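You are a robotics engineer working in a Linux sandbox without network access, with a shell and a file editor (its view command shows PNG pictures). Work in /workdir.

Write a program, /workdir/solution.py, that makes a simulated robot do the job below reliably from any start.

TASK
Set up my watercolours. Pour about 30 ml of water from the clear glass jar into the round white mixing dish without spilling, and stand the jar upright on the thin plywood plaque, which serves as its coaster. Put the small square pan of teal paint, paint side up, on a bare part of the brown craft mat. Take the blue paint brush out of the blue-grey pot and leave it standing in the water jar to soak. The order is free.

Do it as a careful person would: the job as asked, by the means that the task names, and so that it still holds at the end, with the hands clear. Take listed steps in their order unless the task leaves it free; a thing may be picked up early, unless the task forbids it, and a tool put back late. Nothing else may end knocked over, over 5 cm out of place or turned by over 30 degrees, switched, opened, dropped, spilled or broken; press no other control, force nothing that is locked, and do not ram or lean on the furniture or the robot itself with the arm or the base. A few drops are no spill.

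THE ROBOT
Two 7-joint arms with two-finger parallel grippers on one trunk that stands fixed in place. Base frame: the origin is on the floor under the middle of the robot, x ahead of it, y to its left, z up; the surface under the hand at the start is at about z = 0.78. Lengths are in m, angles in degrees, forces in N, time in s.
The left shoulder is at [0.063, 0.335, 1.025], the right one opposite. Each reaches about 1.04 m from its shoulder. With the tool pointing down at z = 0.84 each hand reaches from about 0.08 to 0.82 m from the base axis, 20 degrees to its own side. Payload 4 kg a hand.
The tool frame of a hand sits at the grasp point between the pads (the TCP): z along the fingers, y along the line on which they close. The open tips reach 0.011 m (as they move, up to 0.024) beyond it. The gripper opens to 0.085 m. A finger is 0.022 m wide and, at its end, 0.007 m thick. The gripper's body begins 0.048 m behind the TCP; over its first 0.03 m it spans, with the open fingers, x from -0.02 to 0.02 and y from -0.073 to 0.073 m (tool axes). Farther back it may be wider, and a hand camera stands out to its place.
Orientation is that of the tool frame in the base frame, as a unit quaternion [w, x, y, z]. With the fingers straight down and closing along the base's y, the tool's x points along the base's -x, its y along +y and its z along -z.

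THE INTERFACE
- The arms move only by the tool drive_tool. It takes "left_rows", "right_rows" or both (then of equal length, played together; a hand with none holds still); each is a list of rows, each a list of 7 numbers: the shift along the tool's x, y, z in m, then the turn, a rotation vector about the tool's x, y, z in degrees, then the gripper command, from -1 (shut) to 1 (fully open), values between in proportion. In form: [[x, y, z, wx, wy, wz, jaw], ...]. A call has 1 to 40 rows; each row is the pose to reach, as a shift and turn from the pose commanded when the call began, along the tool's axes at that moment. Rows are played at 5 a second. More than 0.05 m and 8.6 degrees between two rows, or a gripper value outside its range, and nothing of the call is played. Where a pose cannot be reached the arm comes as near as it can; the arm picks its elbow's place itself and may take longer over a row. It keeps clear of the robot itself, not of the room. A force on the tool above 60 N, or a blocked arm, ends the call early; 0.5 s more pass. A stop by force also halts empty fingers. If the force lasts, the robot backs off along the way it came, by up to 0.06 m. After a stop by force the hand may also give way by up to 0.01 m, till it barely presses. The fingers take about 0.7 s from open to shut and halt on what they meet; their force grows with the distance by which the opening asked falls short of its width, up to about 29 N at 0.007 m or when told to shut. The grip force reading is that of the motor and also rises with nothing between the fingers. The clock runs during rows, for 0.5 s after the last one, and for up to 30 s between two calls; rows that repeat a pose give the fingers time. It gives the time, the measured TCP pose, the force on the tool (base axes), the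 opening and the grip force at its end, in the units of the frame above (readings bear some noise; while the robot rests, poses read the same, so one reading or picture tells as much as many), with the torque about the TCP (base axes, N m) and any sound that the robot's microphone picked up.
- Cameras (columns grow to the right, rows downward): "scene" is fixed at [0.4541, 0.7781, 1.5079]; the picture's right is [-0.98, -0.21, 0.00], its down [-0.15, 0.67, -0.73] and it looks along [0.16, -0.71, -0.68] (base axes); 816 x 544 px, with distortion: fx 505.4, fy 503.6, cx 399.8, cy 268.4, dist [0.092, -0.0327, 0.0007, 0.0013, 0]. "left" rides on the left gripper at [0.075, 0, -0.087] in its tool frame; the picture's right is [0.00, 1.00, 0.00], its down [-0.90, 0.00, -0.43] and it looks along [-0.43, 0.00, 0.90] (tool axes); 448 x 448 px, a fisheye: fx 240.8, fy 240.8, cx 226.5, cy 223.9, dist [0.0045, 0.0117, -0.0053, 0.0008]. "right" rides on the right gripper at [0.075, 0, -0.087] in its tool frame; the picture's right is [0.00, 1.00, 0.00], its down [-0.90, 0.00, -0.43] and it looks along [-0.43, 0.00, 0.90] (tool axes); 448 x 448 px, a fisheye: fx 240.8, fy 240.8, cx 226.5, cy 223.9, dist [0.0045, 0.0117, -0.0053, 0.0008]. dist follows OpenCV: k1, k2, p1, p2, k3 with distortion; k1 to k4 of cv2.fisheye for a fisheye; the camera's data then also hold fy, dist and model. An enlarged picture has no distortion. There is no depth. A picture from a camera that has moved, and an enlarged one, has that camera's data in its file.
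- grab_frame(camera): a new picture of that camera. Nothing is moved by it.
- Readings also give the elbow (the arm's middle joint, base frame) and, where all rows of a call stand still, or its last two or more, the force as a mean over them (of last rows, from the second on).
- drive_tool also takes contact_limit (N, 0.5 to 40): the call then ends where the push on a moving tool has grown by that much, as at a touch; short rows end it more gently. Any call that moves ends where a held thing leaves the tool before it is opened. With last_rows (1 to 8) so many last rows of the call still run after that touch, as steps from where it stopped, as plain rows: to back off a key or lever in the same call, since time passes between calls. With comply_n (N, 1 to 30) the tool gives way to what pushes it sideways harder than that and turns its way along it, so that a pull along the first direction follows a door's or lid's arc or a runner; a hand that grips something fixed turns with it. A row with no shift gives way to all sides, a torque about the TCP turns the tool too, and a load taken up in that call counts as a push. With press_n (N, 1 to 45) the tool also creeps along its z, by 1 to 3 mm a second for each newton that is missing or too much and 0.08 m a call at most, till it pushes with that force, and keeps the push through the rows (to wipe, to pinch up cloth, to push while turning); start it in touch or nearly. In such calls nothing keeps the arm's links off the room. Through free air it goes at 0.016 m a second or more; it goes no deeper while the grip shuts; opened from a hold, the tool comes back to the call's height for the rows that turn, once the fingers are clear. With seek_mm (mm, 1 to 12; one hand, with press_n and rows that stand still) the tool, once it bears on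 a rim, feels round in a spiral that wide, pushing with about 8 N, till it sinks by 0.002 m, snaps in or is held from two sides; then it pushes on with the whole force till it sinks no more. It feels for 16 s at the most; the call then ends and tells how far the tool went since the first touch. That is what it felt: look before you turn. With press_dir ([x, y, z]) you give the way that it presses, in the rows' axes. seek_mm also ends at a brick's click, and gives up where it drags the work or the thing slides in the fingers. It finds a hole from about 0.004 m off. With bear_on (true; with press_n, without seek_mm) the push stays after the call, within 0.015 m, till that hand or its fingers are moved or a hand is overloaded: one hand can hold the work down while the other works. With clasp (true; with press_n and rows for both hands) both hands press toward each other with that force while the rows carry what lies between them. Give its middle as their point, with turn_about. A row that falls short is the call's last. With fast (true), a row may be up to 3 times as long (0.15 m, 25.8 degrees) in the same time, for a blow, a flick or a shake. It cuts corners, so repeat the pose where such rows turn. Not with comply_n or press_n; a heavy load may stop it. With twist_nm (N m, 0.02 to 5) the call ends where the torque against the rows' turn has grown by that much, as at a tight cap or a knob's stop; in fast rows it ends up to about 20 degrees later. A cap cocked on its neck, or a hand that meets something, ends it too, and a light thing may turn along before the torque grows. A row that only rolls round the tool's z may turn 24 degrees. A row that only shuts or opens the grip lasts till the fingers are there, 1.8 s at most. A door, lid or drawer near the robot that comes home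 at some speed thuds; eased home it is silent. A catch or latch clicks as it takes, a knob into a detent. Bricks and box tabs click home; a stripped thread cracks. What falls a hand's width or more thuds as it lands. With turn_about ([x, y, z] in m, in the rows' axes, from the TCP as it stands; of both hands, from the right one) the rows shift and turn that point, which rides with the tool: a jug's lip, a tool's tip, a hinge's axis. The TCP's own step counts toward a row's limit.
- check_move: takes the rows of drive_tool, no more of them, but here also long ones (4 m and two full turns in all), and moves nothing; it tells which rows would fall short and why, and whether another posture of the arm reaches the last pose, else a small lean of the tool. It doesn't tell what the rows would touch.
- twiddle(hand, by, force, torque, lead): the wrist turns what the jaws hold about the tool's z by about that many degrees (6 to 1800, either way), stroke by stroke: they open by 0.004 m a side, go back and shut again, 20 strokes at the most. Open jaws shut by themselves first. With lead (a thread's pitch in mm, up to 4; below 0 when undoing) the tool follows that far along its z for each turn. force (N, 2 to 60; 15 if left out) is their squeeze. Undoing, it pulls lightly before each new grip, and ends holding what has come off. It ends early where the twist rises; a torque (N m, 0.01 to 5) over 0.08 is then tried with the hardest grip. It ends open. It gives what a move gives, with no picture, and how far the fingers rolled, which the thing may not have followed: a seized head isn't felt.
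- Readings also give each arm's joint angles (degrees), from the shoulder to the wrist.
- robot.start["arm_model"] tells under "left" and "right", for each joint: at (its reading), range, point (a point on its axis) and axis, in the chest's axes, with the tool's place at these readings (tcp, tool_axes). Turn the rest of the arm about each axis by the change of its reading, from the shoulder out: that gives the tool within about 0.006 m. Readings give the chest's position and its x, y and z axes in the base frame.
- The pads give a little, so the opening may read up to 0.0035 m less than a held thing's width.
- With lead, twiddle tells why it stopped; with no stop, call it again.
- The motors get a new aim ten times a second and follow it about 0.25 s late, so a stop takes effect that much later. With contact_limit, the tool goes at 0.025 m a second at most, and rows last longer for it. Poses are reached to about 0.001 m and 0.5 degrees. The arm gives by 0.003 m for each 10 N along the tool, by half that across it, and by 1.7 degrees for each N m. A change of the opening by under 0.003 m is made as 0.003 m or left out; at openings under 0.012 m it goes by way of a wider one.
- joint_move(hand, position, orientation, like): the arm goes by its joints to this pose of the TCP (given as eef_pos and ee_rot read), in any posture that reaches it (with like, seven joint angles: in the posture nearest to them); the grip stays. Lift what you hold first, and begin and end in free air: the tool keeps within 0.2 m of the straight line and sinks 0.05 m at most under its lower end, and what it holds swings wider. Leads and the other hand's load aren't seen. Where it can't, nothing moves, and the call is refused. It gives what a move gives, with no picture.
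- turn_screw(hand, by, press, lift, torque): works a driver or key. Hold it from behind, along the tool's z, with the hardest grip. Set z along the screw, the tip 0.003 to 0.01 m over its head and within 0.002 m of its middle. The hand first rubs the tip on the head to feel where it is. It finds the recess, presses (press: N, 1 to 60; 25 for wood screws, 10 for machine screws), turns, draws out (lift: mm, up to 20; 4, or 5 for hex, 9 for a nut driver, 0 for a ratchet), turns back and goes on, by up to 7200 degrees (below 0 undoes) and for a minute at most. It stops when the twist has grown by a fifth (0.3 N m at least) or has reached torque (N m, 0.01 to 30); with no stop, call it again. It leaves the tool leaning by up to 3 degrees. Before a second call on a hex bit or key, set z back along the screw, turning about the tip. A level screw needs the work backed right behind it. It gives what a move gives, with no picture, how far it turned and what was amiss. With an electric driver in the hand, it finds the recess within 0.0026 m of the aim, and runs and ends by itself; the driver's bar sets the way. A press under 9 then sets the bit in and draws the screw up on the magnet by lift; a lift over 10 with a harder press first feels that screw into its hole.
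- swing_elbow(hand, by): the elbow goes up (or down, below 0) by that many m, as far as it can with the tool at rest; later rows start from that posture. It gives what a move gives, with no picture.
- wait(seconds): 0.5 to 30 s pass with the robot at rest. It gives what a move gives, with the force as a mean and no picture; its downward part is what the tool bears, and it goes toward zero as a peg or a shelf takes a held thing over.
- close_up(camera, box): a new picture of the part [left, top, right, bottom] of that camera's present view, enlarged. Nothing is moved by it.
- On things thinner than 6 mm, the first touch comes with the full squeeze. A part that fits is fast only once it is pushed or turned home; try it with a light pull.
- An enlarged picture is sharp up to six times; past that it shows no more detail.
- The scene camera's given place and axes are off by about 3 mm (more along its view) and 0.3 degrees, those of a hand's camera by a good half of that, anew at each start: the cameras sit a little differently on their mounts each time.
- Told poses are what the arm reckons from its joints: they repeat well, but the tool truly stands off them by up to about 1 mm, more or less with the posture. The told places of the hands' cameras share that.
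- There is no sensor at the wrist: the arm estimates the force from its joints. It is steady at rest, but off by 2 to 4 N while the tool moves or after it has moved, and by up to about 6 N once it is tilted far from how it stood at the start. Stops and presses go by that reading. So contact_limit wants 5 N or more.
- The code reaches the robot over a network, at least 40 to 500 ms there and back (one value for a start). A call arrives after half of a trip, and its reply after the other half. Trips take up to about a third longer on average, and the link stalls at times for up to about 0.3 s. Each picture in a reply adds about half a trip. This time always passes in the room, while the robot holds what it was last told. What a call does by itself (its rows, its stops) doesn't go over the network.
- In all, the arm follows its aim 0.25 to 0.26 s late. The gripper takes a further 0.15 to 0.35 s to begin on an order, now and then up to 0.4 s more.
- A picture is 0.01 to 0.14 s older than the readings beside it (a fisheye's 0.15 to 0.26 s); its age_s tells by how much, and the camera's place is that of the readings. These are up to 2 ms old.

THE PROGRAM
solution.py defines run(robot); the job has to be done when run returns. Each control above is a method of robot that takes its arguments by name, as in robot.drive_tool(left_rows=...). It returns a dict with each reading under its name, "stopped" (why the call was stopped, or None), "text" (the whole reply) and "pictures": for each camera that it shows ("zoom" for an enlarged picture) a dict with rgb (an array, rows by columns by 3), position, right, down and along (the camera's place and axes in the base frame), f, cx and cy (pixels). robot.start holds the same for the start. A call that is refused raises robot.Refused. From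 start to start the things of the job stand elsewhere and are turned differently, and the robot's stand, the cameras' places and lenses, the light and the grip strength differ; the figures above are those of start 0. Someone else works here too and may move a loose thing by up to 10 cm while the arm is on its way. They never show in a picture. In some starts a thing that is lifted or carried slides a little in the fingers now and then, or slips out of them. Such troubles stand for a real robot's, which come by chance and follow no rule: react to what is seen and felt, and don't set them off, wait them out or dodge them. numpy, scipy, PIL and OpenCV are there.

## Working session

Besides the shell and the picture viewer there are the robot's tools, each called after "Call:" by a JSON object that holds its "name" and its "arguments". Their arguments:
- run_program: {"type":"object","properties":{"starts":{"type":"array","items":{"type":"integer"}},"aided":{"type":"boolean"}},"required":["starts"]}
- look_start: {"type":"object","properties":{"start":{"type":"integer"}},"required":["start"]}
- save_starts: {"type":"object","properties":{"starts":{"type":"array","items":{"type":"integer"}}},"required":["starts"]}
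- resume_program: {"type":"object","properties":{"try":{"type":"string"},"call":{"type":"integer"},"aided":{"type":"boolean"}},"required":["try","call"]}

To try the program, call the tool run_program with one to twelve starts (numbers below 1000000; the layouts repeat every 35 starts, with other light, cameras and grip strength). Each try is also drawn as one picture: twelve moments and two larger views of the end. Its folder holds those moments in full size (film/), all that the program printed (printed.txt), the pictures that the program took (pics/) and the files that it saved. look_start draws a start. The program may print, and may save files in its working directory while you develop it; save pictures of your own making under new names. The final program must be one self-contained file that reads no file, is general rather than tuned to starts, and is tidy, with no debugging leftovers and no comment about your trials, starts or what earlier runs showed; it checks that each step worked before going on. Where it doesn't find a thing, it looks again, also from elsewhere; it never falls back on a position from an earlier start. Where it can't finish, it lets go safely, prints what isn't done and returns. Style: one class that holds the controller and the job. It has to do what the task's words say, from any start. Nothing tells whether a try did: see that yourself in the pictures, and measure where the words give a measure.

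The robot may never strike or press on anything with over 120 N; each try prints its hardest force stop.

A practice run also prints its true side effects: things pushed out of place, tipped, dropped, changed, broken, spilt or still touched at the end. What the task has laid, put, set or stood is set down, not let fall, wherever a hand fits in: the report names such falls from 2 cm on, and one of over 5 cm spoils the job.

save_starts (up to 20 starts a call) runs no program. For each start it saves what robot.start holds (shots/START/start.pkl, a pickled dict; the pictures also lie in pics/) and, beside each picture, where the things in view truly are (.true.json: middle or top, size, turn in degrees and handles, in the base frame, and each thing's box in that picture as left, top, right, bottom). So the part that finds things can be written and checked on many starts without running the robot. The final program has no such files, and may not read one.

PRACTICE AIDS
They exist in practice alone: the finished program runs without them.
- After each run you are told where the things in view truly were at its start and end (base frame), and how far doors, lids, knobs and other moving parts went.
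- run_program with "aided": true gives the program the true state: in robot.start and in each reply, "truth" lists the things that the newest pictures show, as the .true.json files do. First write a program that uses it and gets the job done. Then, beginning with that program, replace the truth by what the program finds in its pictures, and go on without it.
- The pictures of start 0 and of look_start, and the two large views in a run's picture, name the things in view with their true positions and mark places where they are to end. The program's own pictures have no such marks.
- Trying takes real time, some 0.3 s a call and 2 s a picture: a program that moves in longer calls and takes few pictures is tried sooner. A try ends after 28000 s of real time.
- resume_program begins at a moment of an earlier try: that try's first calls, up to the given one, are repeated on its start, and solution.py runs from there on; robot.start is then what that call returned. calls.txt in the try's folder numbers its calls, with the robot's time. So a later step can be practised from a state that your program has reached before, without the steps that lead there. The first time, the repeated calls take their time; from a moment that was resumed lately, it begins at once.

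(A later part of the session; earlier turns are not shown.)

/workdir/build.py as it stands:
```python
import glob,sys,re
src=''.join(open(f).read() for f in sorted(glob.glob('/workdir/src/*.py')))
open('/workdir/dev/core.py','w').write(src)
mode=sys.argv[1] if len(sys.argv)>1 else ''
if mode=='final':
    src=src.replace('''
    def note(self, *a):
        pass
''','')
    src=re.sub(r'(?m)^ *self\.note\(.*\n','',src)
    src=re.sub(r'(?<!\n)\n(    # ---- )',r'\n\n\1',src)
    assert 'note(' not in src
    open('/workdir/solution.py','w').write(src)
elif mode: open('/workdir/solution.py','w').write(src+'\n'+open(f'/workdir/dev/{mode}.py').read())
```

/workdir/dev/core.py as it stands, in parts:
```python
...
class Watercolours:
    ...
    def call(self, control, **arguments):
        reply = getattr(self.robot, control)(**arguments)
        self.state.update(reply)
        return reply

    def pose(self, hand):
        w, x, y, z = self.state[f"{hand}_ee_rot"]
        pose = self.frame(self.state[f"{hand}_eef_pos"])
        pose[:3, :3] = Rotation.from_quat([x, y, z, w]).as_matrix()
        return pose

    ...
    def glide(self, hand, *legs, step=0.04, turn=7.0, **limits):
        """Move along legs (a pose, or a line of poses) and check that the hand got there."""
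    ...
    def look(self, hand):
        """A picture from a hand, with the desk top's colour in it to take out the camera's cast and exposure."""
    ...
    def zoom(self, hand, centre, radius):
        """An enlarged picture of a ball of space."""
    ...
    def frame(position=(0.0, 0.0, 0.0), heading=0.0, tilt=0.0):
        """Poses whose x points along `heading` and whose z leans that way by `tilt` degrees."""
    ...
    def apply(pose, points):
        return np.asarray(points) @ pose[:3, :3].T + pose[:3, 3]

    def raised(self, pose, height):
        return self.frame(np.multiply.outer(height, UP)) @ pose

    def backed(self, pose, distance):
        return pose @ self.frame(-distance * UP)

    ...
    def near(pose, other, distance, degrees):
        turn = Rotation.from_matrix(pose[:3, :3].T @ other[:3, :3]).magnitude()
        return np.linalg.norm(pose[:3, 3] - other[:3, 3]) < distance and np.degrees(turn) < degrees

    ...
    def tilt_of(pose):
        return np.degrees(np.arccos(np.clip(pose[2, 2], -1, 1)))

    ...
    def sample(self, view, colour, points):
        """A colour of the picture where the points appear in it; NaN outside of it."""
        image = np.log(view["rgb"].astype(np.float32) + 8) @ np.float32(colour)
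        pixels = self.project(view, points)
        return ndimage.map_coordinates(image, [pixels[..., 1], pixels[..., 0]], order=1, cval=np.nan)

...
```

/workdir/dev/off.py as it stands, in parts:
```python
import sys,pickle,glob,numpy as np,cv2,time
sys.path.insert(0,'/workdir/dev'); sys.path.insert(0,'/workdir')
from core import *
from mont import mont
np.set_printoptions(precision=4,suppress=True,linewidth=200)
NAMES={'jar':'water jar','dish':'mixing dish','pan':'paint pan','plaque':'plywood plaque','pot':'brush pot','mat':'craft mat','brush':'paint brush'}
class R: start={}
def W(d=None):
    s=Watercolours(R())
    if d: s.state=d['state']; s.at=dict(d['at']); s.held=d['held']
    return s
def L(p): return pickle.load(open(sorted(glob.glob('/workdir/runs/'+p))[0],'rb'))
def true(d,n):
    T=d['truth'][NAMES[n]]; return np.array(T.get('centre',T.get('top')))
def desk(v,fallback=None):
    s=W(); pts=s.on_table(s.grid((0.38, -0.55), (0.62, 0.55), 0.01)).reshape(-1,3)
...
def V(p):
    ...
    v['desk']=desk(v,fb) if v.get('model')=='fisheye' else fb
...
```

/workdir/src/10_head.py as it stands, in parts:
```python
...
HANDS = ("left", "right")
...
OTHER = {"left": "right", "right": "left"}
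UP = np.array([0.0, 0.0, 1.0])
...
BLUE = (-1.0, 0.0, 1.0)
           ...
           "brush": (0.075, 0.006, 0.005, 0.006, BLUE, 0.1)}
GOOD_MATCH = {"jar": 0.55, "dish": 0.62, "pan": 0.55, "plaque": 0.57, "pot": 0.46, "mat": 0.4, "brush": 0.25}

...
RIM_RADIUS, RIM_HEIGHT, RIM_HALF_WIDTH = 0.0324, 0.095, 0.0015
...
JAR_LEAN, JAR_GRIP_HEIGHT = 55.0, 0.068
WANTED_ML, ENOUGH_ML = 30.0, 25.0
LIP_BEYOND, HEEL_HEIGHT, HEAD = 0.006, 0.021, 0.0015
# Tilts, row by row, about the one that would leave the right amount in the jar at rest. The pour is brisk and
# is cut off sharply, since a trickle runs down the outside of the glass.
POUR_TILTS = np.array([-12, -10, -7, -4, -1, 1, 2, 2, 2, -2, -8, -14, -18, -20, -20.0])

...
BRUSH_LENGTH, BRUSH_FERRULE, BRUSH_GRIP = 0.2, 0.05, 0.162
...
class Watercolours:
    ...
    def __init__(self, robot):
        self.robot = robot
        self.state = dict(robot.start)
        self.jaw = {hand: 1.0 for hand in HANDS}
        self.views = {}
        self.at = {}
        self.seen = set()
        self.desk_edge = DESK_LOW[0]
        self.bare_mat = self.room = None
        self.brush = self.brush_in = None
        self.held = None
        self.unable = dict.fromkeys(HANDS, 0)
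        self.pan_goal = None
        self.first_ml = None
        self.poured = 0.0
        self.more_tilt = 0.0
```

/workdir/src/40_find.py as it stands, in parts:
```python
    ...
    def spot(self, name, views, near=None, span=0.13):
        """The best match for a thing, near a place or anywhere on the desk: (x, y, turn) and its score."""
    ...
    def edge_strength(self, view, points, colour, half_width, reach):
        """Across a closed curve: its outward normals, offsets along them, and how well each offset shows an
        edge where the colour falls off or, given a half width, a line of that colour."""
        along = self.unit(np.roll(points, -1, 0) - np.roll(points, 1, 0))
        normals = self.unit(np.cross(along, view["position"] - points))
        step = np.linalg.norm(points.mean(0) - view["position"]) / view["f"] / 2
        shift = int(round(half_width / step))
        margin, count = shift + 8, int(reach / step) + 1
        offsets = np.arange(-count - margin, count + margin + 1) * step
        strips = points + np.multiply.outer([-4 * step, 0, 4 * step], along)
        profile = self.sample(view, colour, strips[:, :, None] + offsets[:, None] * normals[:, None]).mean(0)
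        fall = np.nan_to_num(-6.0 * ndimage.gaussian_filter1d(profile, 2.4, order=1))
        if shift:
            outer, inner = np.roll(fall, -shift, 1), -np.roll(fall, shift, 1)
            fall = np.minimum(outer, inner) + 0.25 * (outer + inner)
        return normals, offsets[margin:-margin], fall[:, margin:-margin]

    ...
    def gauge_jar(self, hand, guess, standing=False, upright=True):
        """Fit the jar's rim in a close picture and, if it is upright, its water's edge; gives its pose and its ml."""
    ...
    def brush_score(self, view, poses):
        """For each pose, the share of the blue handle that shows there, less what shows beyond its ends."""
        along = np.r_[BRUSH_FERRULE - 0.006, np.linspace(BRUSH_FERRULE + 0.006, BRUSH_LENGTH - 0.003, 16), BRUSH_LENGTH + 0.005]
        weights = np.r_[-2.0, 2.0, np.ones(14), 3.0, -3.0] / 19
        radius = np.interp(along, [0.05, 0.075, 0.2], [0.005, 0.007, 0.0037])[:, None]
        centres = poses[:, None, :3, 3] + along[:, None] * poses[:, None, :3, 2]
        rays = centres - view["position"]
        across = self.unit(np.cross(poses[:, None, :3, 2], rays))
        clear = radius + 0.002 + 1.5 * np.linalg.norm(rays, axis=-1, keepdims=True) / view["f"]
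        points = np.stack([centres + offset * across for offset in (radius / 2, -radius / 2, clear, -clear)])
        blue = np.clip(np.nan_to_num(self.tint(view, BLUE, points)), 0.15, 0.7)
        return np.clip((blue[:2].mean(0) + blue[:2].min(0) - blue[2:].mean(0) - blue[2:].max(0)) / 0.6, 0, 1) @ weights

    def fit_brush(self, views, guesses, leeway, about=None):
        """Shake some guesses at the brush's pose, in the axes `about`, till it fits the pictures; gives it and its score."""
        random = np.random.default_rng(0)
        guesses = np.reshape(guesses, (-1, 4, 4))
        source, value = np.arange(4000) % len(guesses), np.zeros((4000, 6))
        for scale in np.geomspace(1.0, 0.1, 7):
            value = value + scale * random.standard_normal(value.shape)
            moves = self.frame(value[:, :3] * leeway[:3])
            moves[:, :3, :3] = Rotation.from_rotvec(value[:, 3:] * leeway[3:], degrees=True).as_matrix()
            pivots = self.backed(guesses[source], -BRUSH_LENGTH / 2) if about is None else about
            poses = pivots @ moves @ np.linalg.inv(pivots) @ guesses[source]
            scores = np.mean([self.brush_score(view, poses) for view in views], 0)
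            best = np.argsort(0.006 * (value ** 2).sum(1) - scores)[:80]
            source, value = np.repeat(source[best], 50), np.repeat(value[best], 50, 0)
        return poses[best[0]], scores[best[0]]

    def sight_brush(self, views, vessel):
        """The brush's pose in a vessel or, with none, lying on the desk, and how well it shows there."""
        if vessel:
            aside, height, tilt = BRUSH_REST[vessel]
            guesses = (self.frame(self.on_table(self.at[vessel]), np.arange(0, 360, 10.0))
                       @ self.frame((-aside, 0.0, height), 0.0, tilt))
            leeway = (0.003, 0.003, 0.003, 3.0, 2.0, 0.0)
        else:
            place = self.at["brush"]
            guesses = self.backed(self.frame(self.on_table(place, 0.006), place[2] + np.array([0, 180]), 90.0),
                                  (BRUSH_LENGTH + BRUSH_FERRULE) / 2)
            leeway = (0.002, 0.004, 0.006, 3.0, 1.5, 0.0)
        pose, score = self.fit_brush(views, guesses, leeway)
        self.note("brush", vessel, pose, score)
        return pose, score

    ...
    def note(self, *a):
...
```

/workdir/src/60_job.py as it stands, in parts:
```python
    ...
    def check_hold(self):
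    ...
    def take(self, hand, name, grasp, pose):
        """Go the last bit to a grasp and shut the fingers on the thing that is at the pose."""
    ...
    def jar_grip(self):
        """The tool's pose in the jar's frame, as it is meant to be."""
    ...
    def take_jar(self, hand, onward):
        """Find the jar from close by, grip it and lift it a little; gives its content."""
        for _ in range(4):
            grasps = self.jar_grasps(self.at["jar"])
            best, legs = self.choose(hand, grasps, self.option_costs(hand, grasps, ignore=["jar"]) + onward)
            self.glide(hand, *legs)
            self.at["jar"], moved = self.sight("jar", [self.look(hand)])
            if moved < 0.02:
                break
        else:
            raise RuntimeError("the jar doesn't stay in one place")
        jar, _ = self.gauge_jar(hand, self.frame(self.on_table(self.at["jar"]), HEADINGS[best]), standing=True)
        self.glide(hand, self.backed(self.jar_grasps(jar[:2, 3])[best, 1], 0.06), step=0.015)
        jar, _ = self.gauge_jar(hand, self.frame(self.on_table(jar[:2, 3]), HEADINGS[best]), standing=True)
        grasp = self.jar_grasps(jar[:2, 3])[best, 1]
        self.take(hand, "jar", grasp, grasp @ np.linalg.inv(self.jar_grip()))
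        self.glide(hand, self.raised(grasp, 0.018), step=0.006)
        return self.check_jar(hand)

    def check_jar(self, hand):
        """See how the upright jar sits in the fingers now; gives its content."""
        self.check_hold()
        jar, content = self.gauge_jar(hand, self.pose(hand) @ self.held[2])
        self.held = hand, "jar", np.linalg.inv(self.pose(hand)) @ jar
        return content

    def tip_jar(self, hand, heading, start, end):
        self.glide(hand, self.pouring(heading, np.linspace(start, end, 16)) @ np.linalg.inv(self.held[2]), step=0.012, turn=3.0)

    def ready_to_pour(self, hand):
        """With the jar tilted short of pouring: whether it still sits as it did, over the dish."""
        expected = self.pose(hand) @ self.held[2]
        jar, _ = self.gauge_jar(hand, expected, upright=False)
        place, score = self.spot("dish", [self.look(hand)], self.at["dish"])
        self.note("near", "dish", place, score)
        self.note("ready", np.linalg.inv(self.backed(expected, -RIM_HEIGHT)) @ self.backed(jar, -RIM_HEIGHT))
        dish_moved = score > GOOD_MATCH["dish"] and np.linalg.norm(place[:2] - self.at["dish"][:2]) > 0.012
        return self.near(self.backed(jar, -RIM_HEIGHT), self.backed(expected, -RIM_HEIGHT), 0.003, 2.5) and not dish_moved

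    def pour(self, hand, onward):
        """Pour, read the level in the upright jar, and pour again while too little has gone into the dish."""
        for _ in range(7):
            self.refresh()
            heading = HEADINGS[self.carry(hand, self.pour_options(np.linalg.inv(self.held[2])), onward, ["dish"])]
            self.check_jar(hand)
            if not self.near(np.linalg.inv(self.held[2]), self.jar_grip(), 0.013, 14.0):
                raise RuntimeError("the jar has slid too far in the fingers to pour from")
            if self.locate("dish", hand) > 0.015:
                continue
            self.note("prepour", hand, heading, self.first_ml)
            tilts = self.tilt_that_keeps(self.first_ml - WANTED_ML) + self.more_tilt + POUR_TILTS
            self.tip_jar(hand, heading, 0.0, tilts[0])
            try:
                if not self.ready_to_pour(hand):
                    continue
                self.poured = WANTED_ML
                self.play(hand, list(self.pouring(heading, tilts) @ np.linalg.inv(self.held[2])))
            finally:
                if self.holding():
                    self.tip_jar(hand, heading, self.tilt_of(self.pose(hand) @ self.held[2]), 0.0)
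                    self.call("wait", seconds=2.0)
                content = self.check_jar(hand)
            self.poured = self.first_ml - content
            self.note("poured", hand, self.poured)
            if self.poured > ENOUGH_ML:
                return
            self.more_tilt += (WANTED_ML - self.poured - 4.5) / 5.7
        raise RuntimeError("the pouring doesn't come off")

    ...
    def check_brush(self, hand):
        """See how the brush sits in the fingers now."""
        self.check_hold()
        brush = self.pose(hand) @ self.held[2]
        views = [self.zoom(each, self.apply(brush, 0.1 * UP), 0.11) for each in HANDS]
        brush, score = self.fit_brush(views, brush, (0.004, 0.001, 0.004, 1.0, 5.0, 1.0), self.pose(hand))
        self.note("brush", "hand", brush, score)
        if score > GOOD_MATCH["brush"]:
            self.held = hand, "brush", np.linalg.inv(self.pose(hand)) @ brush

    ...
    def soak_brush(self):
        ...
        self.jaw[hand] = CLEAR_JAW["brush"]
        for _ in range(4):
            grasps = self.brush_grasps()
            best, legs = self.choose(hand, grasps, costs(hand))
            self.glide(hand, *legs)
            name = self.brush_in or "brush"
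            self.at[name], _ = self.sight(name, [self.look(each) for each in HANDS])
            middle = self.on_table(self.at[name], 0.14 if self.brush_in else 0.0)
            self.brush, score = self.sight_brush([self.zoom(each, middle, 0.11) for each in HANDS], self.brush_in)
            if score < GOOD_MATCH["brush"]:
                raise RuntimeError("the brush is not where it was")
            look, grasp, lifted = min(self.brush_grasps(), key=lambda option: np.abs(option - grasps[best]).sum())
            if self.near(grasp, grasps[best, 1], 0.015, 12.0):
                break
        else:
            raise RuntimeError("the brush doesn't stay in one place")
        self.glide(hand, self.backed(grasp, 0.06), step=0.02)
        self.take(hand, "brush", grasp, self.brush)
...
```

```bash
cd /workdir && cat > dev/ed.py <<'E'
def edit(p,*pairs):
    p='/workdir/src/'+p; s=open(p).read()
    for a,b in pairs:
        assert s.count(a)==1,(p,a,s.count(a))
        s=s.replace(a,b)
    open(p,'w').write(s)
def swap(p,start,end,new):
    p='/workdir/src/'+p; s=open(p).read(); a=s.index(start); b=s.index(end,a+1)
    open(p,'w').write(s[:a]+new+s[b:])
E
./py - <<'E'
from ed import *
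edit('10_head.py',
('-14, -18, -20, -20.0])','-14, -18, -20, -20]) + 0.7'),
('''        self.first_ml = None
''','''        self.jar_bias = self.first_ml = None
'''))
edit('40_find.py',('''            fall = np.minimum(outer, inner) + 0.25 * (outer + inner)
''','''            fall = 1.3 * np.minimum(outer, inner) + 0.1 * (outer + inner)
'''))
edit('60_job.py',
('''        self.take(hand, "jar", grasp, grasp @ np.linalg.inv(self.jar_grip()))
        self.glide(hand, self.raised(grasp, 0.018), step=0.006)
        return self.check_jar(hand)
''','''        jar = grasp @ np.linalg.inv(self.jar_grip())
        self.take(hand, "jar", grasp, jar)
        self.call("wait", seconds=CALM_TIME)
        seen, content = self.gauge_jar(hand, jar)
        self.jar_bias = np.linalg.inv(jar) @ seen
        self.glide(hand, self.raised(grasp, 0.018), step=0.006)
        return content
'''),
('''                    self.call("wait", seconds=2.0)
''',''))
swap('60_job.py','    def check_jar','    def tip_jar','''    def check_jar(self, hand, upright=True):
        """Follow the jar if it has slid in the fingers since it was gripped; tells whether it has, and its content."""
        if upright:
            self.call("wait", seconds=CALM_TIME)
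        self.check_hold()
        expected = self.pose(hand) @ self.held[2]
        jar, content = self.gauge_jar(hand, expected @ self.jar_bias, upright=upright)
        jar = jar @ np.linalg.inv(self.jar_bias)
        rims = [self.backed(pose, -RIM_HEIGHT) for pose in (expected, jar)]
        self.note("ready", np.linalg.inv(rims[0]) @ rims[1])
        slid = not self.near(*rims, *((0.002, 1.5) if upright else (0.003, 2.5)))
        if slid and upright:
            self.held = hand, "jar", np.linalg.inv(self.pose(hand)) @ jar
        return slid, content

''')
swap('60_job.py','    def ready_to_pour','    def pour(','''    def ready_to_pour(self, hand):
        """With the jar tilted short of pouring: whether it still sits as it did, over the dish."""
        slid, _ = self.check_jar(hand, upright=False)
        place, score = self.spot("dish", [self.look(hand)], self.at["dish"])
        self.note("near", "dish", place, score)
        dish_moved = score > 0.9 * GOOD_MATCH["dish"] and np.linalg.norm(place[:2] - self.at["dish"][:2]) > 0.012
        return not slid and not dish_moved

''')
edit('60_job.py',('                content = self.check_jar(hand)\n','                _, content = self.check_jar(hand)\n'))
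edit('10_head.py',('WANTED_ML, ENOUGH_ML = 30.0, 25.0\n','WANTED_ML, ENOUGH_ML, CALM_TIME = 30.0, 24.0, 3.0\n'))
edit('40_find.py',
('''        return np.clip((blue[:2].mean(0) + blue[:2].min(0) - blue[2:].mean(0) - blue[2:].max(0)) / 0.6, 0, 1) @ weights
''','''        contrast = 0.75 * (blue[:2].min(0) - blue[2:].max(0)) + 0.25 * (blue[:2].mean(0) - blue[2:].mean(0))
        return np.clip(contrast / 0.25, 0, 1) @ weights
'''))
swap('40_find.py','    def fit_brush','    def sight_brush','''    def fit_brush(self, views, guesses, leeway, about=None):
        """Shake some guesses at the brush's pose, in the axes `about`, till it fits the pictures; gives it and its score.

        The first picture counts as true; a second camera may be a little off from it."""
        random = np.random.default_rng(0)
        guesses = np.reshape(guesses, (-1, 4, 4))
        middle = self.apply(guesses.mean(0), BRUSH_LENGTH / 2 * UP)
        views = [view for view in views if np.isfinite(self.sample(view, BLUE, middle[None])).all()] or views
        source, value = np.arange(5000) % len(guesses), np.zeros((5000, 9))
        for scale in np.geomspace(1.0, 0.1, 9):
            value = value + scale * random.standard_normal(value.shape)
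            moves = self.frame(value[:, :3] * leeway[:3])
            moves[:, :3, :3] = Rotation.from_rotvec(value[:, 3:6] * leeway[3:], degrees=True).as_matrix()
            pivots = self.backed(guesses[source], -BRUSH_LENGTH / 2) if about is None else about
            poses = pivots @ moves @ np.linalg.inv(pivots) @ guesses[source]
            scores = np.mean([self.brush_score(view, self.frame(slack * value[:, 6:]) @ poses)
                              for view, slack in zip(views, (0.0, 0.005))], 0)
            best = np.argsort(0.01 * (value ** 2).sum(1) - scores)[:100]
            source, value = np.repeat(source[best], 50), np.repeat(value[best], 50, 0)
        return poses[best[0]], scores[best[0]]

''')
edit('60_job.py',
('''        views = [self.zoom(each, self.apply(brush, 0.1 * UP), 0.11) for each in HANDS]
''','''        views = [self.zoom(each, self.apply(brush, 0.1 * UP), 0.11) for each in (hand, OTHER[hand])]
'''),
('''            self.brush, score = self.sight_brush([self.zoom(each, middle, 0.11) for each in HANDS], self.brush_in)
''','''            views = [self.zoom(each, middle, 0.11) for each in (hand, OTHER[hand])]
            self.brush, score = self.sight_brush(views, self.brush_in)
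'''))
edit('40_find.py',('leeway = (0.003, 0.003, 0.003, 3.0, 2.0, 0.0)','leeway = (0.003, 0.003, 0.003, 3.0, 1.5, 0.0)'))
E
python3 build.py; cat > /tmp/e.py <<'E'
from off import *
import re,os,sys
for r in sorted(sum([glob.glob('/workdir/runs/'+p) for p in sys.argv[1:]],[])):
    print(r)
    for l in open(r+'/log.txt'):
        m=re.match(r'\[(\d+) .*\] brush (\w+) (.*)',l)
        if not m: continue
        n=int(m[1]); fs=[glob.glob(f'{r}/v{k:03d}_*_zoom.pkl')[0] for k in(n-1,n)]
        vs=[V(f) for f in fs]; d=vs[1][1]; s=W(d); T=d['truth']['paint brush']
        st=d['state']; work=min(HANDS,key=lambda h:np.linalg.norm(np.array(st[h+'_eef_pos'])-T['centre']))
        views=[v for v,dd in sorted(vs,key=lambda x:x[1]['cam']!=work)]; t0=time.time()
        if m[2]=='hand':
            prior=s.pose(work)@d['held'][2]
            p,sc=s.fit_brush(views,prior,(0.004, 0.001, 0.004, 1.0, 5.0, 1.0),s.pose(work))
        elif m[2]=='None': continue
        else: p,sc=s.sight_brush(views,m[2])
        print('  ',n,m[2],((s.apply(p,[0,0,.1])-T['centre'])*1000).round(1),'tilt',round(s.tilt_of(p),1),T['tilt'],'hd',round(np.degrees(np.arctan2(p[1,2],p[0,2]))),round(sc,2),'  WAS',m[3],round(time.time()-t0,1))
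E
./py /tmp/e.py '019*'
```

```text
/workdir/runs/019_start36
   8 jar [-153.1   98.5   -2.2] tilt 31.2 26 hd 90 0.0   WAS [-152.8   98.    -1.7] tilt 31.3 26 hd 89 0.0 0.6
   10 pot [3.3 3.7 1.4] tilt 26.0 26 hd -91 0.94   WAS [-1.9  5.5  4.8] tilt 26.0 26 hd -91 0.87 0.6
   34 jar [-153.5   52.7   -2.1] tilt 30.8 26 hd -91 0.01   WAS [-153.3   52.6   -2.7] tilt 30.9 26 hd -90 0.01 0.6
   36 pot [3.2 3.6 1.6] tilt 25.6 26 hd -92 0.95   WAS [-2.2  5.3  4.6] tilt 25.5 26 hd -92 0.86 0.6
   78 jar [-133.3  167.3   -2.3] tilt 30.9 26 hd 0 0.01   WAS [-134.4  167.3   -2.6] tilt 30.1 26 hd -1 0.01 0.6
   80 pot [3.3 3.6 2.4] tilt 25.8 26 hd -91 0.94   WAS [-2.   5.   4.3] tilt 25.8 26 hd -92 0.86 0.6
   87 pot [-1.5  1.6 -0.1] tilt 25.5 26 hd -91 0.92   WAS [-0.4  0.4 -2.1] tilt 25.9 26 hd -90 0.9 0.6
   93 hand [-1.8 -0.4 -1.7] tilt 27.0 27 hd -92 0.71   WAS [-0.9 -0.4 -3.7] tilt 25.6 27 hd -95 0.72 0.6
   99 hand [-0.6  0.5 -3.4] tilt 22.9 23 hd -109 0.82   WAS [-0.4  0.1 -4.2] tilt 23.2 23 hd -107 0.81 0.6
   110 jar [ 4.3  2.4 -0.1] tilt 31.0 30 hd -104 0.75   WAS [ 0.6  1.  -2.4] tilt 30.1 30 hd -104 0.59 0.6
   112 pot [ 137.5 -124.4    0.7] tilt 27.2 30 hd -163 0.18   WAS [ 138.2 -124.9    0.3] tilt 27.0 30 hd -163 0.22 0.6
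/workdir/runs/019_start76
   8 pot [4.7 0.8 0.1] tilt 26.2 26 hd -91 0.95   WAS [ 5.8  0.7 -0.9] tilt 25.5 26 hd -92 0.95 0.6
   10 jar [-172.2  334.5   -0.4] tilt 30.3 26 hd -140 0.1   WAS [-173.6  334.7   -1.7] tilt 29.3 26 hd -138 0.1 0.6
   34 pot [4.9 0.9 0.2] tilt 25.6 26 hd -92 0.95   WAS [ 6.1  0.3 -0.8] tilt 25.4 26 hd -92 0.95 0.6
   36 jar [-142.8  362.    -6.5] tilt 30.8 26 hd 49 0.08   WAS [-136.8  365.1    3.3] tilt 30.9 26 hd 43 0.09 0.6
   80 pot [4.9 1.  0.2] tilt 26.0 26 hd -91 0.95   WAS [ 5.6  0.8 -0.4] tilt 25.8 26 hd -91 0.95 0.6
   82 jar [-130.5 -242.8   -2.1] tilt 31.0 26 hd 110 0.0   WAS [-145.5 -264.1   -2.2] tilt 30.9 26 hd -180 0.0 0.3
   89 pot [-1.8  1.1  0.8] tilt 26.0 26 hd -90 0.92   WAS [ 8.5 -6.1 -7.4] tilt 29.8 26 hd -86 0.84 0.6
   95 pot [-2.7  1.9 -0.4] tilt 25.7 26 hd -90 0.91   WAS [ 4.8 -3.3 -6.2] tilt 29.0 26 hd -82 0.59 0.6
   101 hand [ 3.4 -3.  -6.8] tilt 29.1 25 hd -83 0.66   WAS [10.6 -9.2 -8.8] tilt 28.2 25 hd -87 0.65 0.6
   107 hand [-0.9 -5.5 -6.3] tilt 23.8 19 hd -155 0.8   WAS [-0.6  0.8  3.3] tilt 30.3 19 hd -145 0.61 0.6
   118 pot [122.2 274.    2.2] tilt 27.7 31 hd 171 0.09   WAS [122.6 273.5   0.2] tilt 28.5 31 hd 171 0.12 0.6
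   120 jar [ 0.7 -9.7  2.6] tilt 34.7 31 hd 121 0.74   WAS [ 0.7 -9.6  2.6] tilt 34.9 31 hd 120 0.33 0.3
```

```bash
cd /workdir && sed -i 's/"brush": 0.25}/"brush": 0.35}/' src/10_head.py && python3 build.py full
```

```text
(no output)
```

Call:
{"name": "run_program", "arguments": {"starts": [72,73,75,77,78,79,80,81], "aided": true}}

```text
start 72: the program ran to its end; ended at 480 s after 245 calls; force stops 0; side effects: plaque was pushed out of place; picture: runs/020_start72/film.png
truly, at the start (base frame, m): water jar middle [0.492, -0.173, 0.827], turned -143.0 degrees; mixing dish middle [0.514, 0.067, 0.793], turned 0.0 degrees; front plaque face top [0.405, -0.302, 0.784], turned -42.0 degrees; paint pan middle [0.416, 0.209, 0.787], turned -61.0 degrees; craft mat top [0.75, 0.28, 0.78], turned -90.0 degrees; paint brush middle [0.643, -0.184, 0.88], turned -90.0 degrees; water jar top [0.492, -0.173, 0.786], turned -143.0 degrees; ink bottle cap middle [0.618, 0.021, 0.829], turned -140.0 degrees; ink bottle middle [0.618, 0.021, 0.806], turned -140.0 degrees; marker middle [0.713, 0.029, 0.787], turned -73.0 degrees; dictionary page middle [0.757, 0.202, 0.781], its own corners [[0.647, 0.265, 0.781], [0.668, 0.111, 0.783], [0.867, 0.14, 0.783], [0.847, 0.292, 0.781]], 100% lying open; white journal card middle [0.731, 0.309, 0.781], its own corners [[0.632, 0.383, 0.781], [0.626, 0.244, 0.781], [0.829, 0.235, 0.781], [0.835, 0.374, 0.781]], 100% lying open; plywood plaque middle [0.405, -0.302, 0.782], turned -45.0 degrees; cream card panel middle [0.771, 0.14, 0.781], its own corners [[0.674, 0.152, 0.781], [0.725, 0.053, 0.781], [0.869, 0.128, 0.781], [0.818, 0.226, 0.781]], 100% lying open; brush pot middle [0.643, -0.158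, 0.832], turned -90.0 degrees; marker cap middle [0.77, 0.047, 0.787], turned -73.0 degrees
truly, at the end (base frame, m): water jar middle [0.441, -0.239, 0.831], turned -158.0 degrees; mixing dish middle [0.514, 0.067, 0.793], turned 0.0 degrees; front plaque face top [0.441, -0.24, 0.784], turned -37.0 degrees; paint pan middle [0.647, 0.444, 0.788], turned -90.0 degrees; craft mat top [0.75, 0.28, 0.78], turned -90.0 degrees; paint brush middle [0.443, -0.262, 0.878], turned -121.0 degrees; water jar top [0.441, -0.239, 0.79], turned -158.0 degrees; plywood plaque middle [0.441, -0.24, 0.782], turned -40.0 degrees; brush pot middle [0.643, -0.158, 0.832], turned -90.0 degrees; ink bottle cap middle [0.618, 0.021, 0.829], turned -140.0 degrees; ink bottle middle [0.618, 0.021, 0.806], turned -140.0 degrees; screw handle middle [0.755, -0.456, 1.001], turned to 0.0 degrees (shut 0.0, open 360.0)
truly, parts that move: screw handle turns from 0 (shut) to 360 (open) degrees: 0 at the start, 0 to 0 on the way, 0 at the end; embossing folder turns from 0 (shut) to 97 (open) degrees: -0 at the start, -0 to -0 on the way, -0 at the end; press carriage slides from 0 (shut) to 265 (open) mm: -0 at the start, -0 to -0 on the way, -0 at the end; press platen slides from 0 (shut) to 41 (open) mm: 0 at the start, 0 to 0 on the way, 0 at the end
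Trouble: the left hand was stopped: stopped in row 16 (left hand): the held thing left the tool; the commanded pose is now the measured one.
Trouble: the jar has slid too far in the fingers to pour from.
Trouble: the plaque is not where it was.
Trouble: the plaque is not where it was.
Trouble: it found no way there; nothing moved.
Done; 31 ml went into the dish.

start 73: the program ran to its end; ended at 244 s after 137 calls; force stops 0; side effects: none; picture: runs/020_start73/film.png
truly, at the start (base frame, m): water jar middle [0.474, -0.08, 0.827], turned -56.0 degrees; mixing dish middle [0.4, 0.113, 0.793], turned 36.0 degrees; front plaque face top [0.5, -0.33, 0.784], turned 133.0 degrees; paint pan middle [0.351, 0.295, 0.787], turned -91.0 degrees; craft mat top [0.75, 0.28, 0.78], turned -90.0 degrees; paint brush middle [0.643, -0.184, 0.88], turned -90.0 degrees; water jar top [0.474, -0.08, 0.786], turned -56.0 degrees; plywood plaque middle [0.5, -0.33, 0.782], turned 130.0 degrees; brush pot middle [0.643, -0.158, 0.832], turned -90.0 degrees; screw handle middle [0.755, -0.456, 1.001], turned to 0.0 degrees (shut 0.0, open 360.0); ink bottle cap middle [0.618, 0.021, 0.829], turned -140.0 degrees; ink bottle middle [0.618, 0.021, 0.806], turned -140.0 degrees; press platen middle [0.755, -0.44, 0.859], slid to 0.0 (shut 0.0, open 0.041); marker middle [0.713, 0.029, 0.787], turned -73.0 degrees
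truly, at the end (base frame, m): water jar middle [0.499, -0.333, 0.831], turned -52.0 degrees; mixing dish middle [0.4, 0.113, 0.793], turned 36.0 degrees; front plaque face top [0.5, -0.331, 0.784], turned 133.0 degrees; paint pan middle [0.68, 0.444, 0.788], turned -90.0 degrees; craft mat top [0.75, 0.28, 0.78], turned -90.0 degrees; paint brush middle [0.493, -0.355, 0.878], turned -125.0 degrees; water jar top [0.499, -0.333, 0.79], turned -52.0 degrees; brush pot middle [0.643, -0.158, 0.832], turned -90.0 degrees; ink bottle cap middle [0.618, 0.021, 0.829], turned -140.0 degrees; ink bottle middle [0.618, 0.021, 0.806], turned -140.0 degrees; marker middle [0.713, 0.029, 0.787], turned -73.0 degrees; plywood plaque middle [0.5, -0.331, 0.782], turned 130.0 degrees; screw handle middle [0.755, -0.456, 1.001], turned to 0.0 degrees (shut 0.0, open 360.0)
truly, parts that move: screw handle turns from 0 (shut) to 360 (open) degrees: 0 at the start, 0 to 0 on the way, 0 at the end; press platen slides from 0 (shut) to 41 (open) mm: 0 at the start, 0 to 0 on the way, 0 at the end; embossing folder turns from 0 (shut) to 97 (open) degrees: -0 at the start, -0 to -0 on the way, -0 at the end; press carriage slides from 0 (shut) to 265 (open) mm: -0 at the start, -0 to -0 on the way, -0 at the end
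Done; 29 ml went into the dish.

start 75: the program ran to its end; ended at 283 s after 145 calls; force stops 0; side effects: none; picture: runs/020_start75/film.png
truly, at the start (base frame, m): water jar middle [0.619, 0.056, 0.827], turned -168.0 degrees; mixing dish middle [0.429, 0.007, 0.793], turned 124.0 degrees; front plaque face top [0.582, -0.289, 0.784], turned -66.0 degrees; paint pan middle [0.467, 0.236, 0.787], turned -55.0 degrees; craft mat top [0.85, 0.28, 0.78], turned -90.0 degrees; paint brush middle [0.743, -0.184, 0.88], turned -90.0 degrees; water jar top [0.619, 0.056, 0.786], turned -168.0 degrees; ink bottle cap middle [0.718, 0.021, 0.829], turned -140.0 degrees; ink bottle middle [0.718, 0.021, 0.806], turned -140.0 degrees; plywood plaque middle [0.582, -0.289, 0.782], turned -69.0 degrees
truly, at the end (base frame, m): water jar middle [0.58, -0.289, 0.831], turned 177.0 degrees; mixing dish middle [0.429, 0.007, 0.793], turned 124.0 degrees; front plaque face top [0.582, -0.289, 0.784], turned -66.0 degrees; paint pan middle [0.728, 0.443, 0.788], turned -90.0 degrees; craft mat top [0.85, 0.28, 0.78], turned -90.0 degrees; paint brush middle [0.583, -0.312, 0.878], turned -140.0 degrees; water jar top [0.58, -0.289, 0.79], turned 177.0 degrees; ink bottle cap middle [0.718, 0.021, 0.829], turned -140.0 degrees; brush pot middle [0.743, -0.158, 0.832], turned -90.0 degrees; plywood plaque middle [0.582, -0.289, 0.782], turned -69.0 degrees; ink bottle middle [0.718, 0.021, 0.806], turned -140.0 degrees
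truly, parts that move: embossing folder turns from 0 (shut) to 97 (open) degrees: -0 at the start, -0 to -0 on the way, -0 at the end; press carriage slides from 0 (shut) to 265 (open) mm: -0 at the start, -0 to -0 on the way, -0 at the end; press crank turns from 0 (shut) to 360 (open) degrees: -0 at the start, -0 to -0 on the way, -0 at the end; press platen slides from 0 (shut) to 41 (open) mm: 0 at the start, 0 to 0 on the way, 0 at the end; screw handle turns from 0 (shut) to 360 (open) degrees: 0 at the start, 0 to 0 on the way, 0 at the end
Done; 31 ml went into the dish.

start 77: the program ran to its end; ended at 243 s after 115 calls; force stops 0; side effects: none; picture: runs/020_start77/film.png
truly, at the start (base frame, m): water jar middle [0.332, 0.049, 0.827], turned -122.0 degrees; mixing dish middle [0.503, 0.078, 0.793], turned -35.0 degrees; front plaque face top [0.474, -0.328, 0.784], turned 171.0 degrees; paint pan middle [0.522, 0.344, 0.787], turned 106.0 degrees; craft mat top [0.75, 0.28, 0.78], turned -90.0 degrees; paint brush middle [0.643, -0.184, 0.88], turned -90.0 degrees; water jar top [0.332, 0.049, 0.786], turned -122.0 degrees; plywood plaque middle [0.474, -0.328, 0.782], turned 168.0 degrees; brush pot middle [0.643, -0.158, 0.832], turned -90.0 degrees; ink bottle cap middle [0.618, 0.021, 0.829], turned -140.0 degrees; screw handle middle [0.755, -0.456, 1.001], turned to 0.0 degrees (shut 0.0, open 360.0); ink bottle middle [0.618, 0.021, 0.806], turned -140.0 degrees; press platen middle [0.755, -0.44, 0.859], slid to 0.0 (shut 0.0, open 0.041); marker middle [0.713, 0.029, 0.787], turned -73.0 degrees; dictionary page middle [0.757, 0.202, 0.781], its own corners [[0.647, 0.265, 0.781], [0.668, 0.111, 0.783],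 [0.867, 0.14, 0.783], [0.847, 0.292, 0.781]], 100% lying open
truly, at the end (base frame, m): water jar middle [0.476, -0.328, 0.831], turned -89.0 degrees; mixing dish middle [0.503, 0.078, 0.793], turned -35.0 degrees; front plaque face top [0.474, -0.328, 0.784], turned 171.0 degrees; paint pan middle [0.686, 0.444, 0.788], turned 90.0 degrees; craft mat top [0.75, 0.28, 0.78], turned -90.0 degrees; paint brush middle [0.454, -0.335, 0.878], turned -128.0 degrees; water jar top [0.476, -0.328, 0.79], turned -89.0 degrees; plywood plaque middle [0.474, -0.328, 0.782], turned 168.0 degrees; brush pot middle [0.643, -0.158, 0.832], turned -90.0 degrees; ink bottle cap middle [0.618, 0.021, 0.829], turned -140.0 degrees; ink bottle middle [0.618, 0.021, 0.806], turned -140.0 degrees
truly, parts that move: screw handle turns from 0 (shut) to 360 (open) degrees: 0 at the start, 0 to 0 on the way, 0 at the end; press platen slides from 0 (shut) to 41 (open) mm: 0 at the start, 0 to 0 on the way, 0 at the end; embossing folder turns from 0 (shut) to 97 (open) degrees: -0 at the start, -0 to -0 on the way, -0 at the end; press carriage slides from 0 (shut) to 265 (open) mm: -0 at the start, -0 to -0 on the way, -0 at the end
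Done; 31 ml went into the dish.

start 78: the program ran to its end; ended at 258 s after 114 calls; force stops 0; side effects: none; picture: runs/020_start78/film.png
truly, at the start (base frame, m): water jar middle [0.478, 0.194, 0.827], turned -153.0 degrees; mixing dish middle [0.388, -0.07, 0.793], turned 90.0 degrees; front plaque face top [0.528, -0.317, 0.784], turned -53.0 degrees; paint pan middle [0.579, 0.402, 0.787], turned 101.0 degrees; craft mat top [0.8, 0.28, 0.78], turned -90.0 degrees; paint brush middle [0.693, -0.184, 0.88], turned -90.0 degrees; water jar top [0.478, 0.194, 0.786], turned -153.0 degrees; plywood plaque middle [0.528, -0.317, 0.782], turned -56.0 degrees; brush pot middle [0.693, -0.158, 0.832], turned -90.0 degrees; ink bottle cap middle [0.668, 0.021, 0.829], turned -140.0 degrees; ink bottle middle [0.668, 0.021, 0.806], turned -140.0 degrees
truly, at the end (base frame, m): water jar middle [0.53, -0.318, 0.831], turned -154.0 degrees; mixing dish middle [0.388, -0.07, 0.793], turned 90.0 degrees; front plaque face top [0.528, -0.317, 0.784], turned -53.0 degrees; paint pan middle [0.682, 0.444, 0.788], turned 90.0 degrees; craft mat top [0.8, 0.28, 0.78], turned -90.0 degrees; paint brush middle [0.525, -0.341, 0.878], turned -131.0 degrees; water jar top [0.53, -0.318, 0.79], turned -154.0 degrees; plywood plaque middle [0.528, -0.317, 0.782], turned -56.0 degrees; brush pot middle [0.693, -0.158, 0.832], turned -90.0 degrees; ink bottle cap middle [0.668, 0.021, 0.829], turned -140.0 degrees
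truly, parts that move: screw handle turns from 0 (shut) to 360 (open) degrees: 0 at the start, 0 to 0 on the way, 0 at the end; embossing folder turns from 0 (shut) to 97 (open) degrees: -0 at the start, -0 to -0 on the way, -0 at the end; press carriage slides from 0 (shut) to 265 (open) mm: -0 at the start, -0 to -0 on the way, -0 at the end; press platen slides from 0 (shut) to 41 (open) mm: 0 at the start, 0 to 0 on the way, 0 at the end
Done; 29 ml went into the dish.

start 79: the program ran to its end; ended at 229 s after 116 calls; force stops 0; side effects: none; picture: runs/020_start79/film.png
truly, at the start (base frame, m): water jar middle [0.55, -0.106, 0.827], turned 16.0 degrees; mixing dish middle [0.457, 0.294, 0.793], turned 77.0 degrees; front plaque face top [0.452, -0.415, 0.784], turned 55.0 degrees; paint pan middle [0.511, 0.47, 0.787], turned 99.0 degrees; craft mat top [0.85, 0.28, 0.78], turned -90.0 degrees; paint brush middle [0.743, -0.183, 0.88], turned -90.0 degrees; water jar top [0.55, -0.106, 0.786], turned 16.0 degrees; brush pot middle [0.743, -0.158, 0.832], turned -90.0 degrees; plywood plaque middle [0.452, -0.415, 0.782], turned 52.0 degrees; ink bottle cap middle [0.718, 0.022, 0.829], turned -140.0 degrees; ink bottle middle [0.718, 0.022, 0.806], turned -140.0 degrees; screw handle middle [0.855, -0.456, 1.001], turned to 0.0 degrees (shut 0.0, open 360.0); marker middle [0.813, 0.029, 0.787], turned -73.0 degrees
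truly, at the end (base frame, m): water jar middle [0.452, -0.413, 0.831], turned 17.0 degrees; mixing dish middle [0.457, 0.294, 0.793], turned 76.0 degrees; front plaque face top [0.452, -0.415, 0.784], turned 55.0 degrees; paint pan middle [0.729, 0.444, 0.788], turned 90.0 degrees; craft mat top [0.85, 0.28, 0.78], turned -90.0 degrees; paint brush middle [0.433, -0.424, 0.878], turned -178.0 degrees; water jar top [0.452, -0.413, 0.79], turned 17.0 degrees; plywood plaque middle [0.452, -0.415, 0.782], turned 52.0 degrees
truly, parts that move: screw handle turns from 0 (shut) to 360 (open) degrees: 0 at the start, 0 to 0 on the way, 0 at the end; embossing folder turns from 0 (shut) to 97 (open) degrees: -0 at the start, -0 to -0 on the way, -0 at the end; press carriage slides from 0 (shut) to 265 (open) mm: -0 at the start, -0 to -0 on the way, -0 at the end; press crank turns from 0 (shut) to 360 (open) degrees: -0 at the start, -0 to -0 on the way, -0 at the end; press platen slides from 0 (shut) to 41 (open) mm: 0 at the start, 0 to 0 on the way, 0 at the end
Done; 28 ml went into the dish.

start 80: the program ran to its end; ended at 234 s after 118 calls; force stops 0; side effects: none; picture: runs/020_start80/film.png
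truly, at the start (base frame, m): water jar middle [0.436, -0.169, 0.827], turned 6.0 degrees; mixing dish middle [0.441, 0.265, 0.793], turned -79.0 degrees; front plaque face top [0.564, -0.178, 0.784], turned -65.0 degrees; paint pan middle [0.447, 0.41, 0.787], turned 158.0 degrees; craft mat top [0.8, 0.23, 0.78], turned -90.0 degrees; paint brush middle [0.693, -0.234, 0.88], turned -90.0 degrees; water jar top [0.436, -0.169, 0.786], turned 6.0 degrees; plywood plaque middle [0.564, -0.178, 0.782], turned -68.0 degrees; ink bottle cap middle [0.668, -0.029, 0.829], turned -140.0 degrees; brush pot middle [0.693, -0.208, 0.832], turned -90.0 degrees; ink bottle middle [0.668, -0.029, 0.806], turned -140.0 degrees; white journal card middle [0.781, 0.259, 0.781], its own corners [[0.682, 0.333, 0.781], [0.676, 0.194, 0.781], [0.879, 0.185, 0.781], [0.885, 0.324, 0.781]], 100% lying open; dictionary page middle [0.807, 0.152, 0.781], its own corners [[0.697, 0.215, 0.781], [0.718, 0.061, 0.783], [0.917, 0.09, 0.783], [0.897, 0.242, 0.781]], 100% lying open; marker middle [0.763, -0.021, 0.787], turned -73.0 degrees; cream card panel middle [0.821, 0.09, 0.781], its own corners [[0.724, 0.102, 0.781], [0.775, 0.003, 0.781], [0.919, 0.077, 0.781], [0.868, 0.176, 0.781]], 100% lying open
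truly, at the end (base frame, m): water jar middle [0.566, -0.177, 0.831], turned 26.0 degrees; mixing dish middle [0.441, 0.265, 0.793], turned -79.0 degrees; front plaque face top [0.564, -0.178, 0.784], turned -65.0 degrees; paint pan middle [0.688, 0.395, 0.788], turned 180.0 degrees; craft mat top [0.8, 0.23, 0.78], turned -90.0 degrees; paint brush middle [0.57, -0.2, 0.878], turned -106.0 degrees; water jar top [0.566, -0.177, 0.79], turned 26.0 degrees; plywood plaque middle [0.564, -0.178, 0.782], turned -68.0 degrees; brush pot middle [0.693, -0.208, 0.832], turned -90.0 degrees; ink bottle cap middle [0.668, -0.029, 0.829], turned -140.0 degrees
truly, parts that move: screw handle turns from 0 (shut) to 360 (open) degrees: 0 at the start, 0 to 0 on the way, 0 at the end; embossing folder turns from 0 (shut) to 97 (open) degrees: -0 at the start, -0 to -0 on the way, -0 at the end; press carriage slides from 0 (shut) to 265 (open) mm: -0 at the start, -0 to -0 on the way, -0 at the end; press platen slides from 0 (shut) to 41 (open) mm: 0 at the start, 0 to 0 on the way, 0 at the end
Done; 26 ml went into the dish.

start 81: the program ran to its end; ended at 229 s after 115 calls; force stops 0; side effects: none; picture: runs/020_start81/film.png
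truly, at the start (base frame, m): water jar middle [0.462, -0.322, 0.827], turned 45.0 degrees; mixing dish middle [0.532, 0.068, 0.793], turned 77.0 degrees; front plaque face top [0.448, -0.149, 0.784], turned 129.0 degrees; paint pan middle [0.438, 0.182, 0.787], turned -163.0 degrees; craft mat top [0.85, 0.23, 0.78], turned -90.0 degrees; paint brush middle [0.743, -0.234, 0.88], turned -90.0 degrees; water jar top [0.462, -0.322, 0.786], turned 45.0 degrees; plywood plaque middle [0.448, -0.149, 0.782], turned 126.0 degrees; ink bottle cap middle [0.718, -0.029, 0.829], turned -140.0 degrees; ink bottle middle [0.718, -0.029, 0.806], turned -140.0 degrees; brush pot middle [0.743, -0.208, 0.832], turned -90.0 degrees; white journal card middle [0.831, 0.259, 0.781], its own corners [[0.732, 0.333, 0.781], [0.726, 0.194, 0.781], [0.929, 0.185, 0.781], [0.935, 0.324, 0.781]], 100% lying open; marker middle [0.813, -0.021, 0.787], turned -73.0 degrees; dictionary page middle [0.857, 0.152, 0.781], its own corners [[0.747, 0.215, 0.781], [0.768, 0.061, 0.783], [0.967, 0.09, 0.783], [0.947, 0.242, 0.781]], 100% lying open; cream card panel middle [0.871, 0.089, 0.781], its own corners [[0.774, 0.102, 0.781], [0.825, 0.003, 0.781], [0.969, 0.077, 0.781], [0.918, 0.176, 0.781]], 100% lying open
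truly, at the end (base frame, m): water jar middle [0.448, -0.15, 0.831], turned 35.0 degrees; mixing dish middle [0.532, 0.068, 0.793], turned 77.0 degrees; front plaque face top [0.448, -0.149, 0.784], turned 129.0 degrees; paint pan middle [0.73, 0.396, 0.788], turned 179.0 degrees; craft mat top [0.85, 0.23, 0.78], turned -90.0 degrees; paint brush middle [0.438, -0.171, 0.878], turned -118.0 degrees; water jar top [0.448, -0.15, 0.79], turned 35.0 degrees; plywood plaque middle [0.448, -0.149, 0.782], turned 126.0 degrees
truly, parts that move: embossing folder turns from 0 (shut) to 97 (open) degrees: -0 at the start, -0 to -0 on the way, -0 at the end; press carriage slides from 0 (shut) to 265 (open) mm: -0 at the start, -0 to -0 on the way, -0 at the end; press crank turns from 0 (shut) to 360 (open) degrees: -0 at the start, -0 to -0 on the way, -0 at the end; press platen slides from 0 (shut) to 41 (open) mm: 0 at the start, 0 to 0 on the way, 0 at the end; screw handle turns from 0 (shut) to 360 (open) degrees: 0 at the start, 0 to 0 on the way, 0 at the end
Done; 30 ml went into the dish.
```

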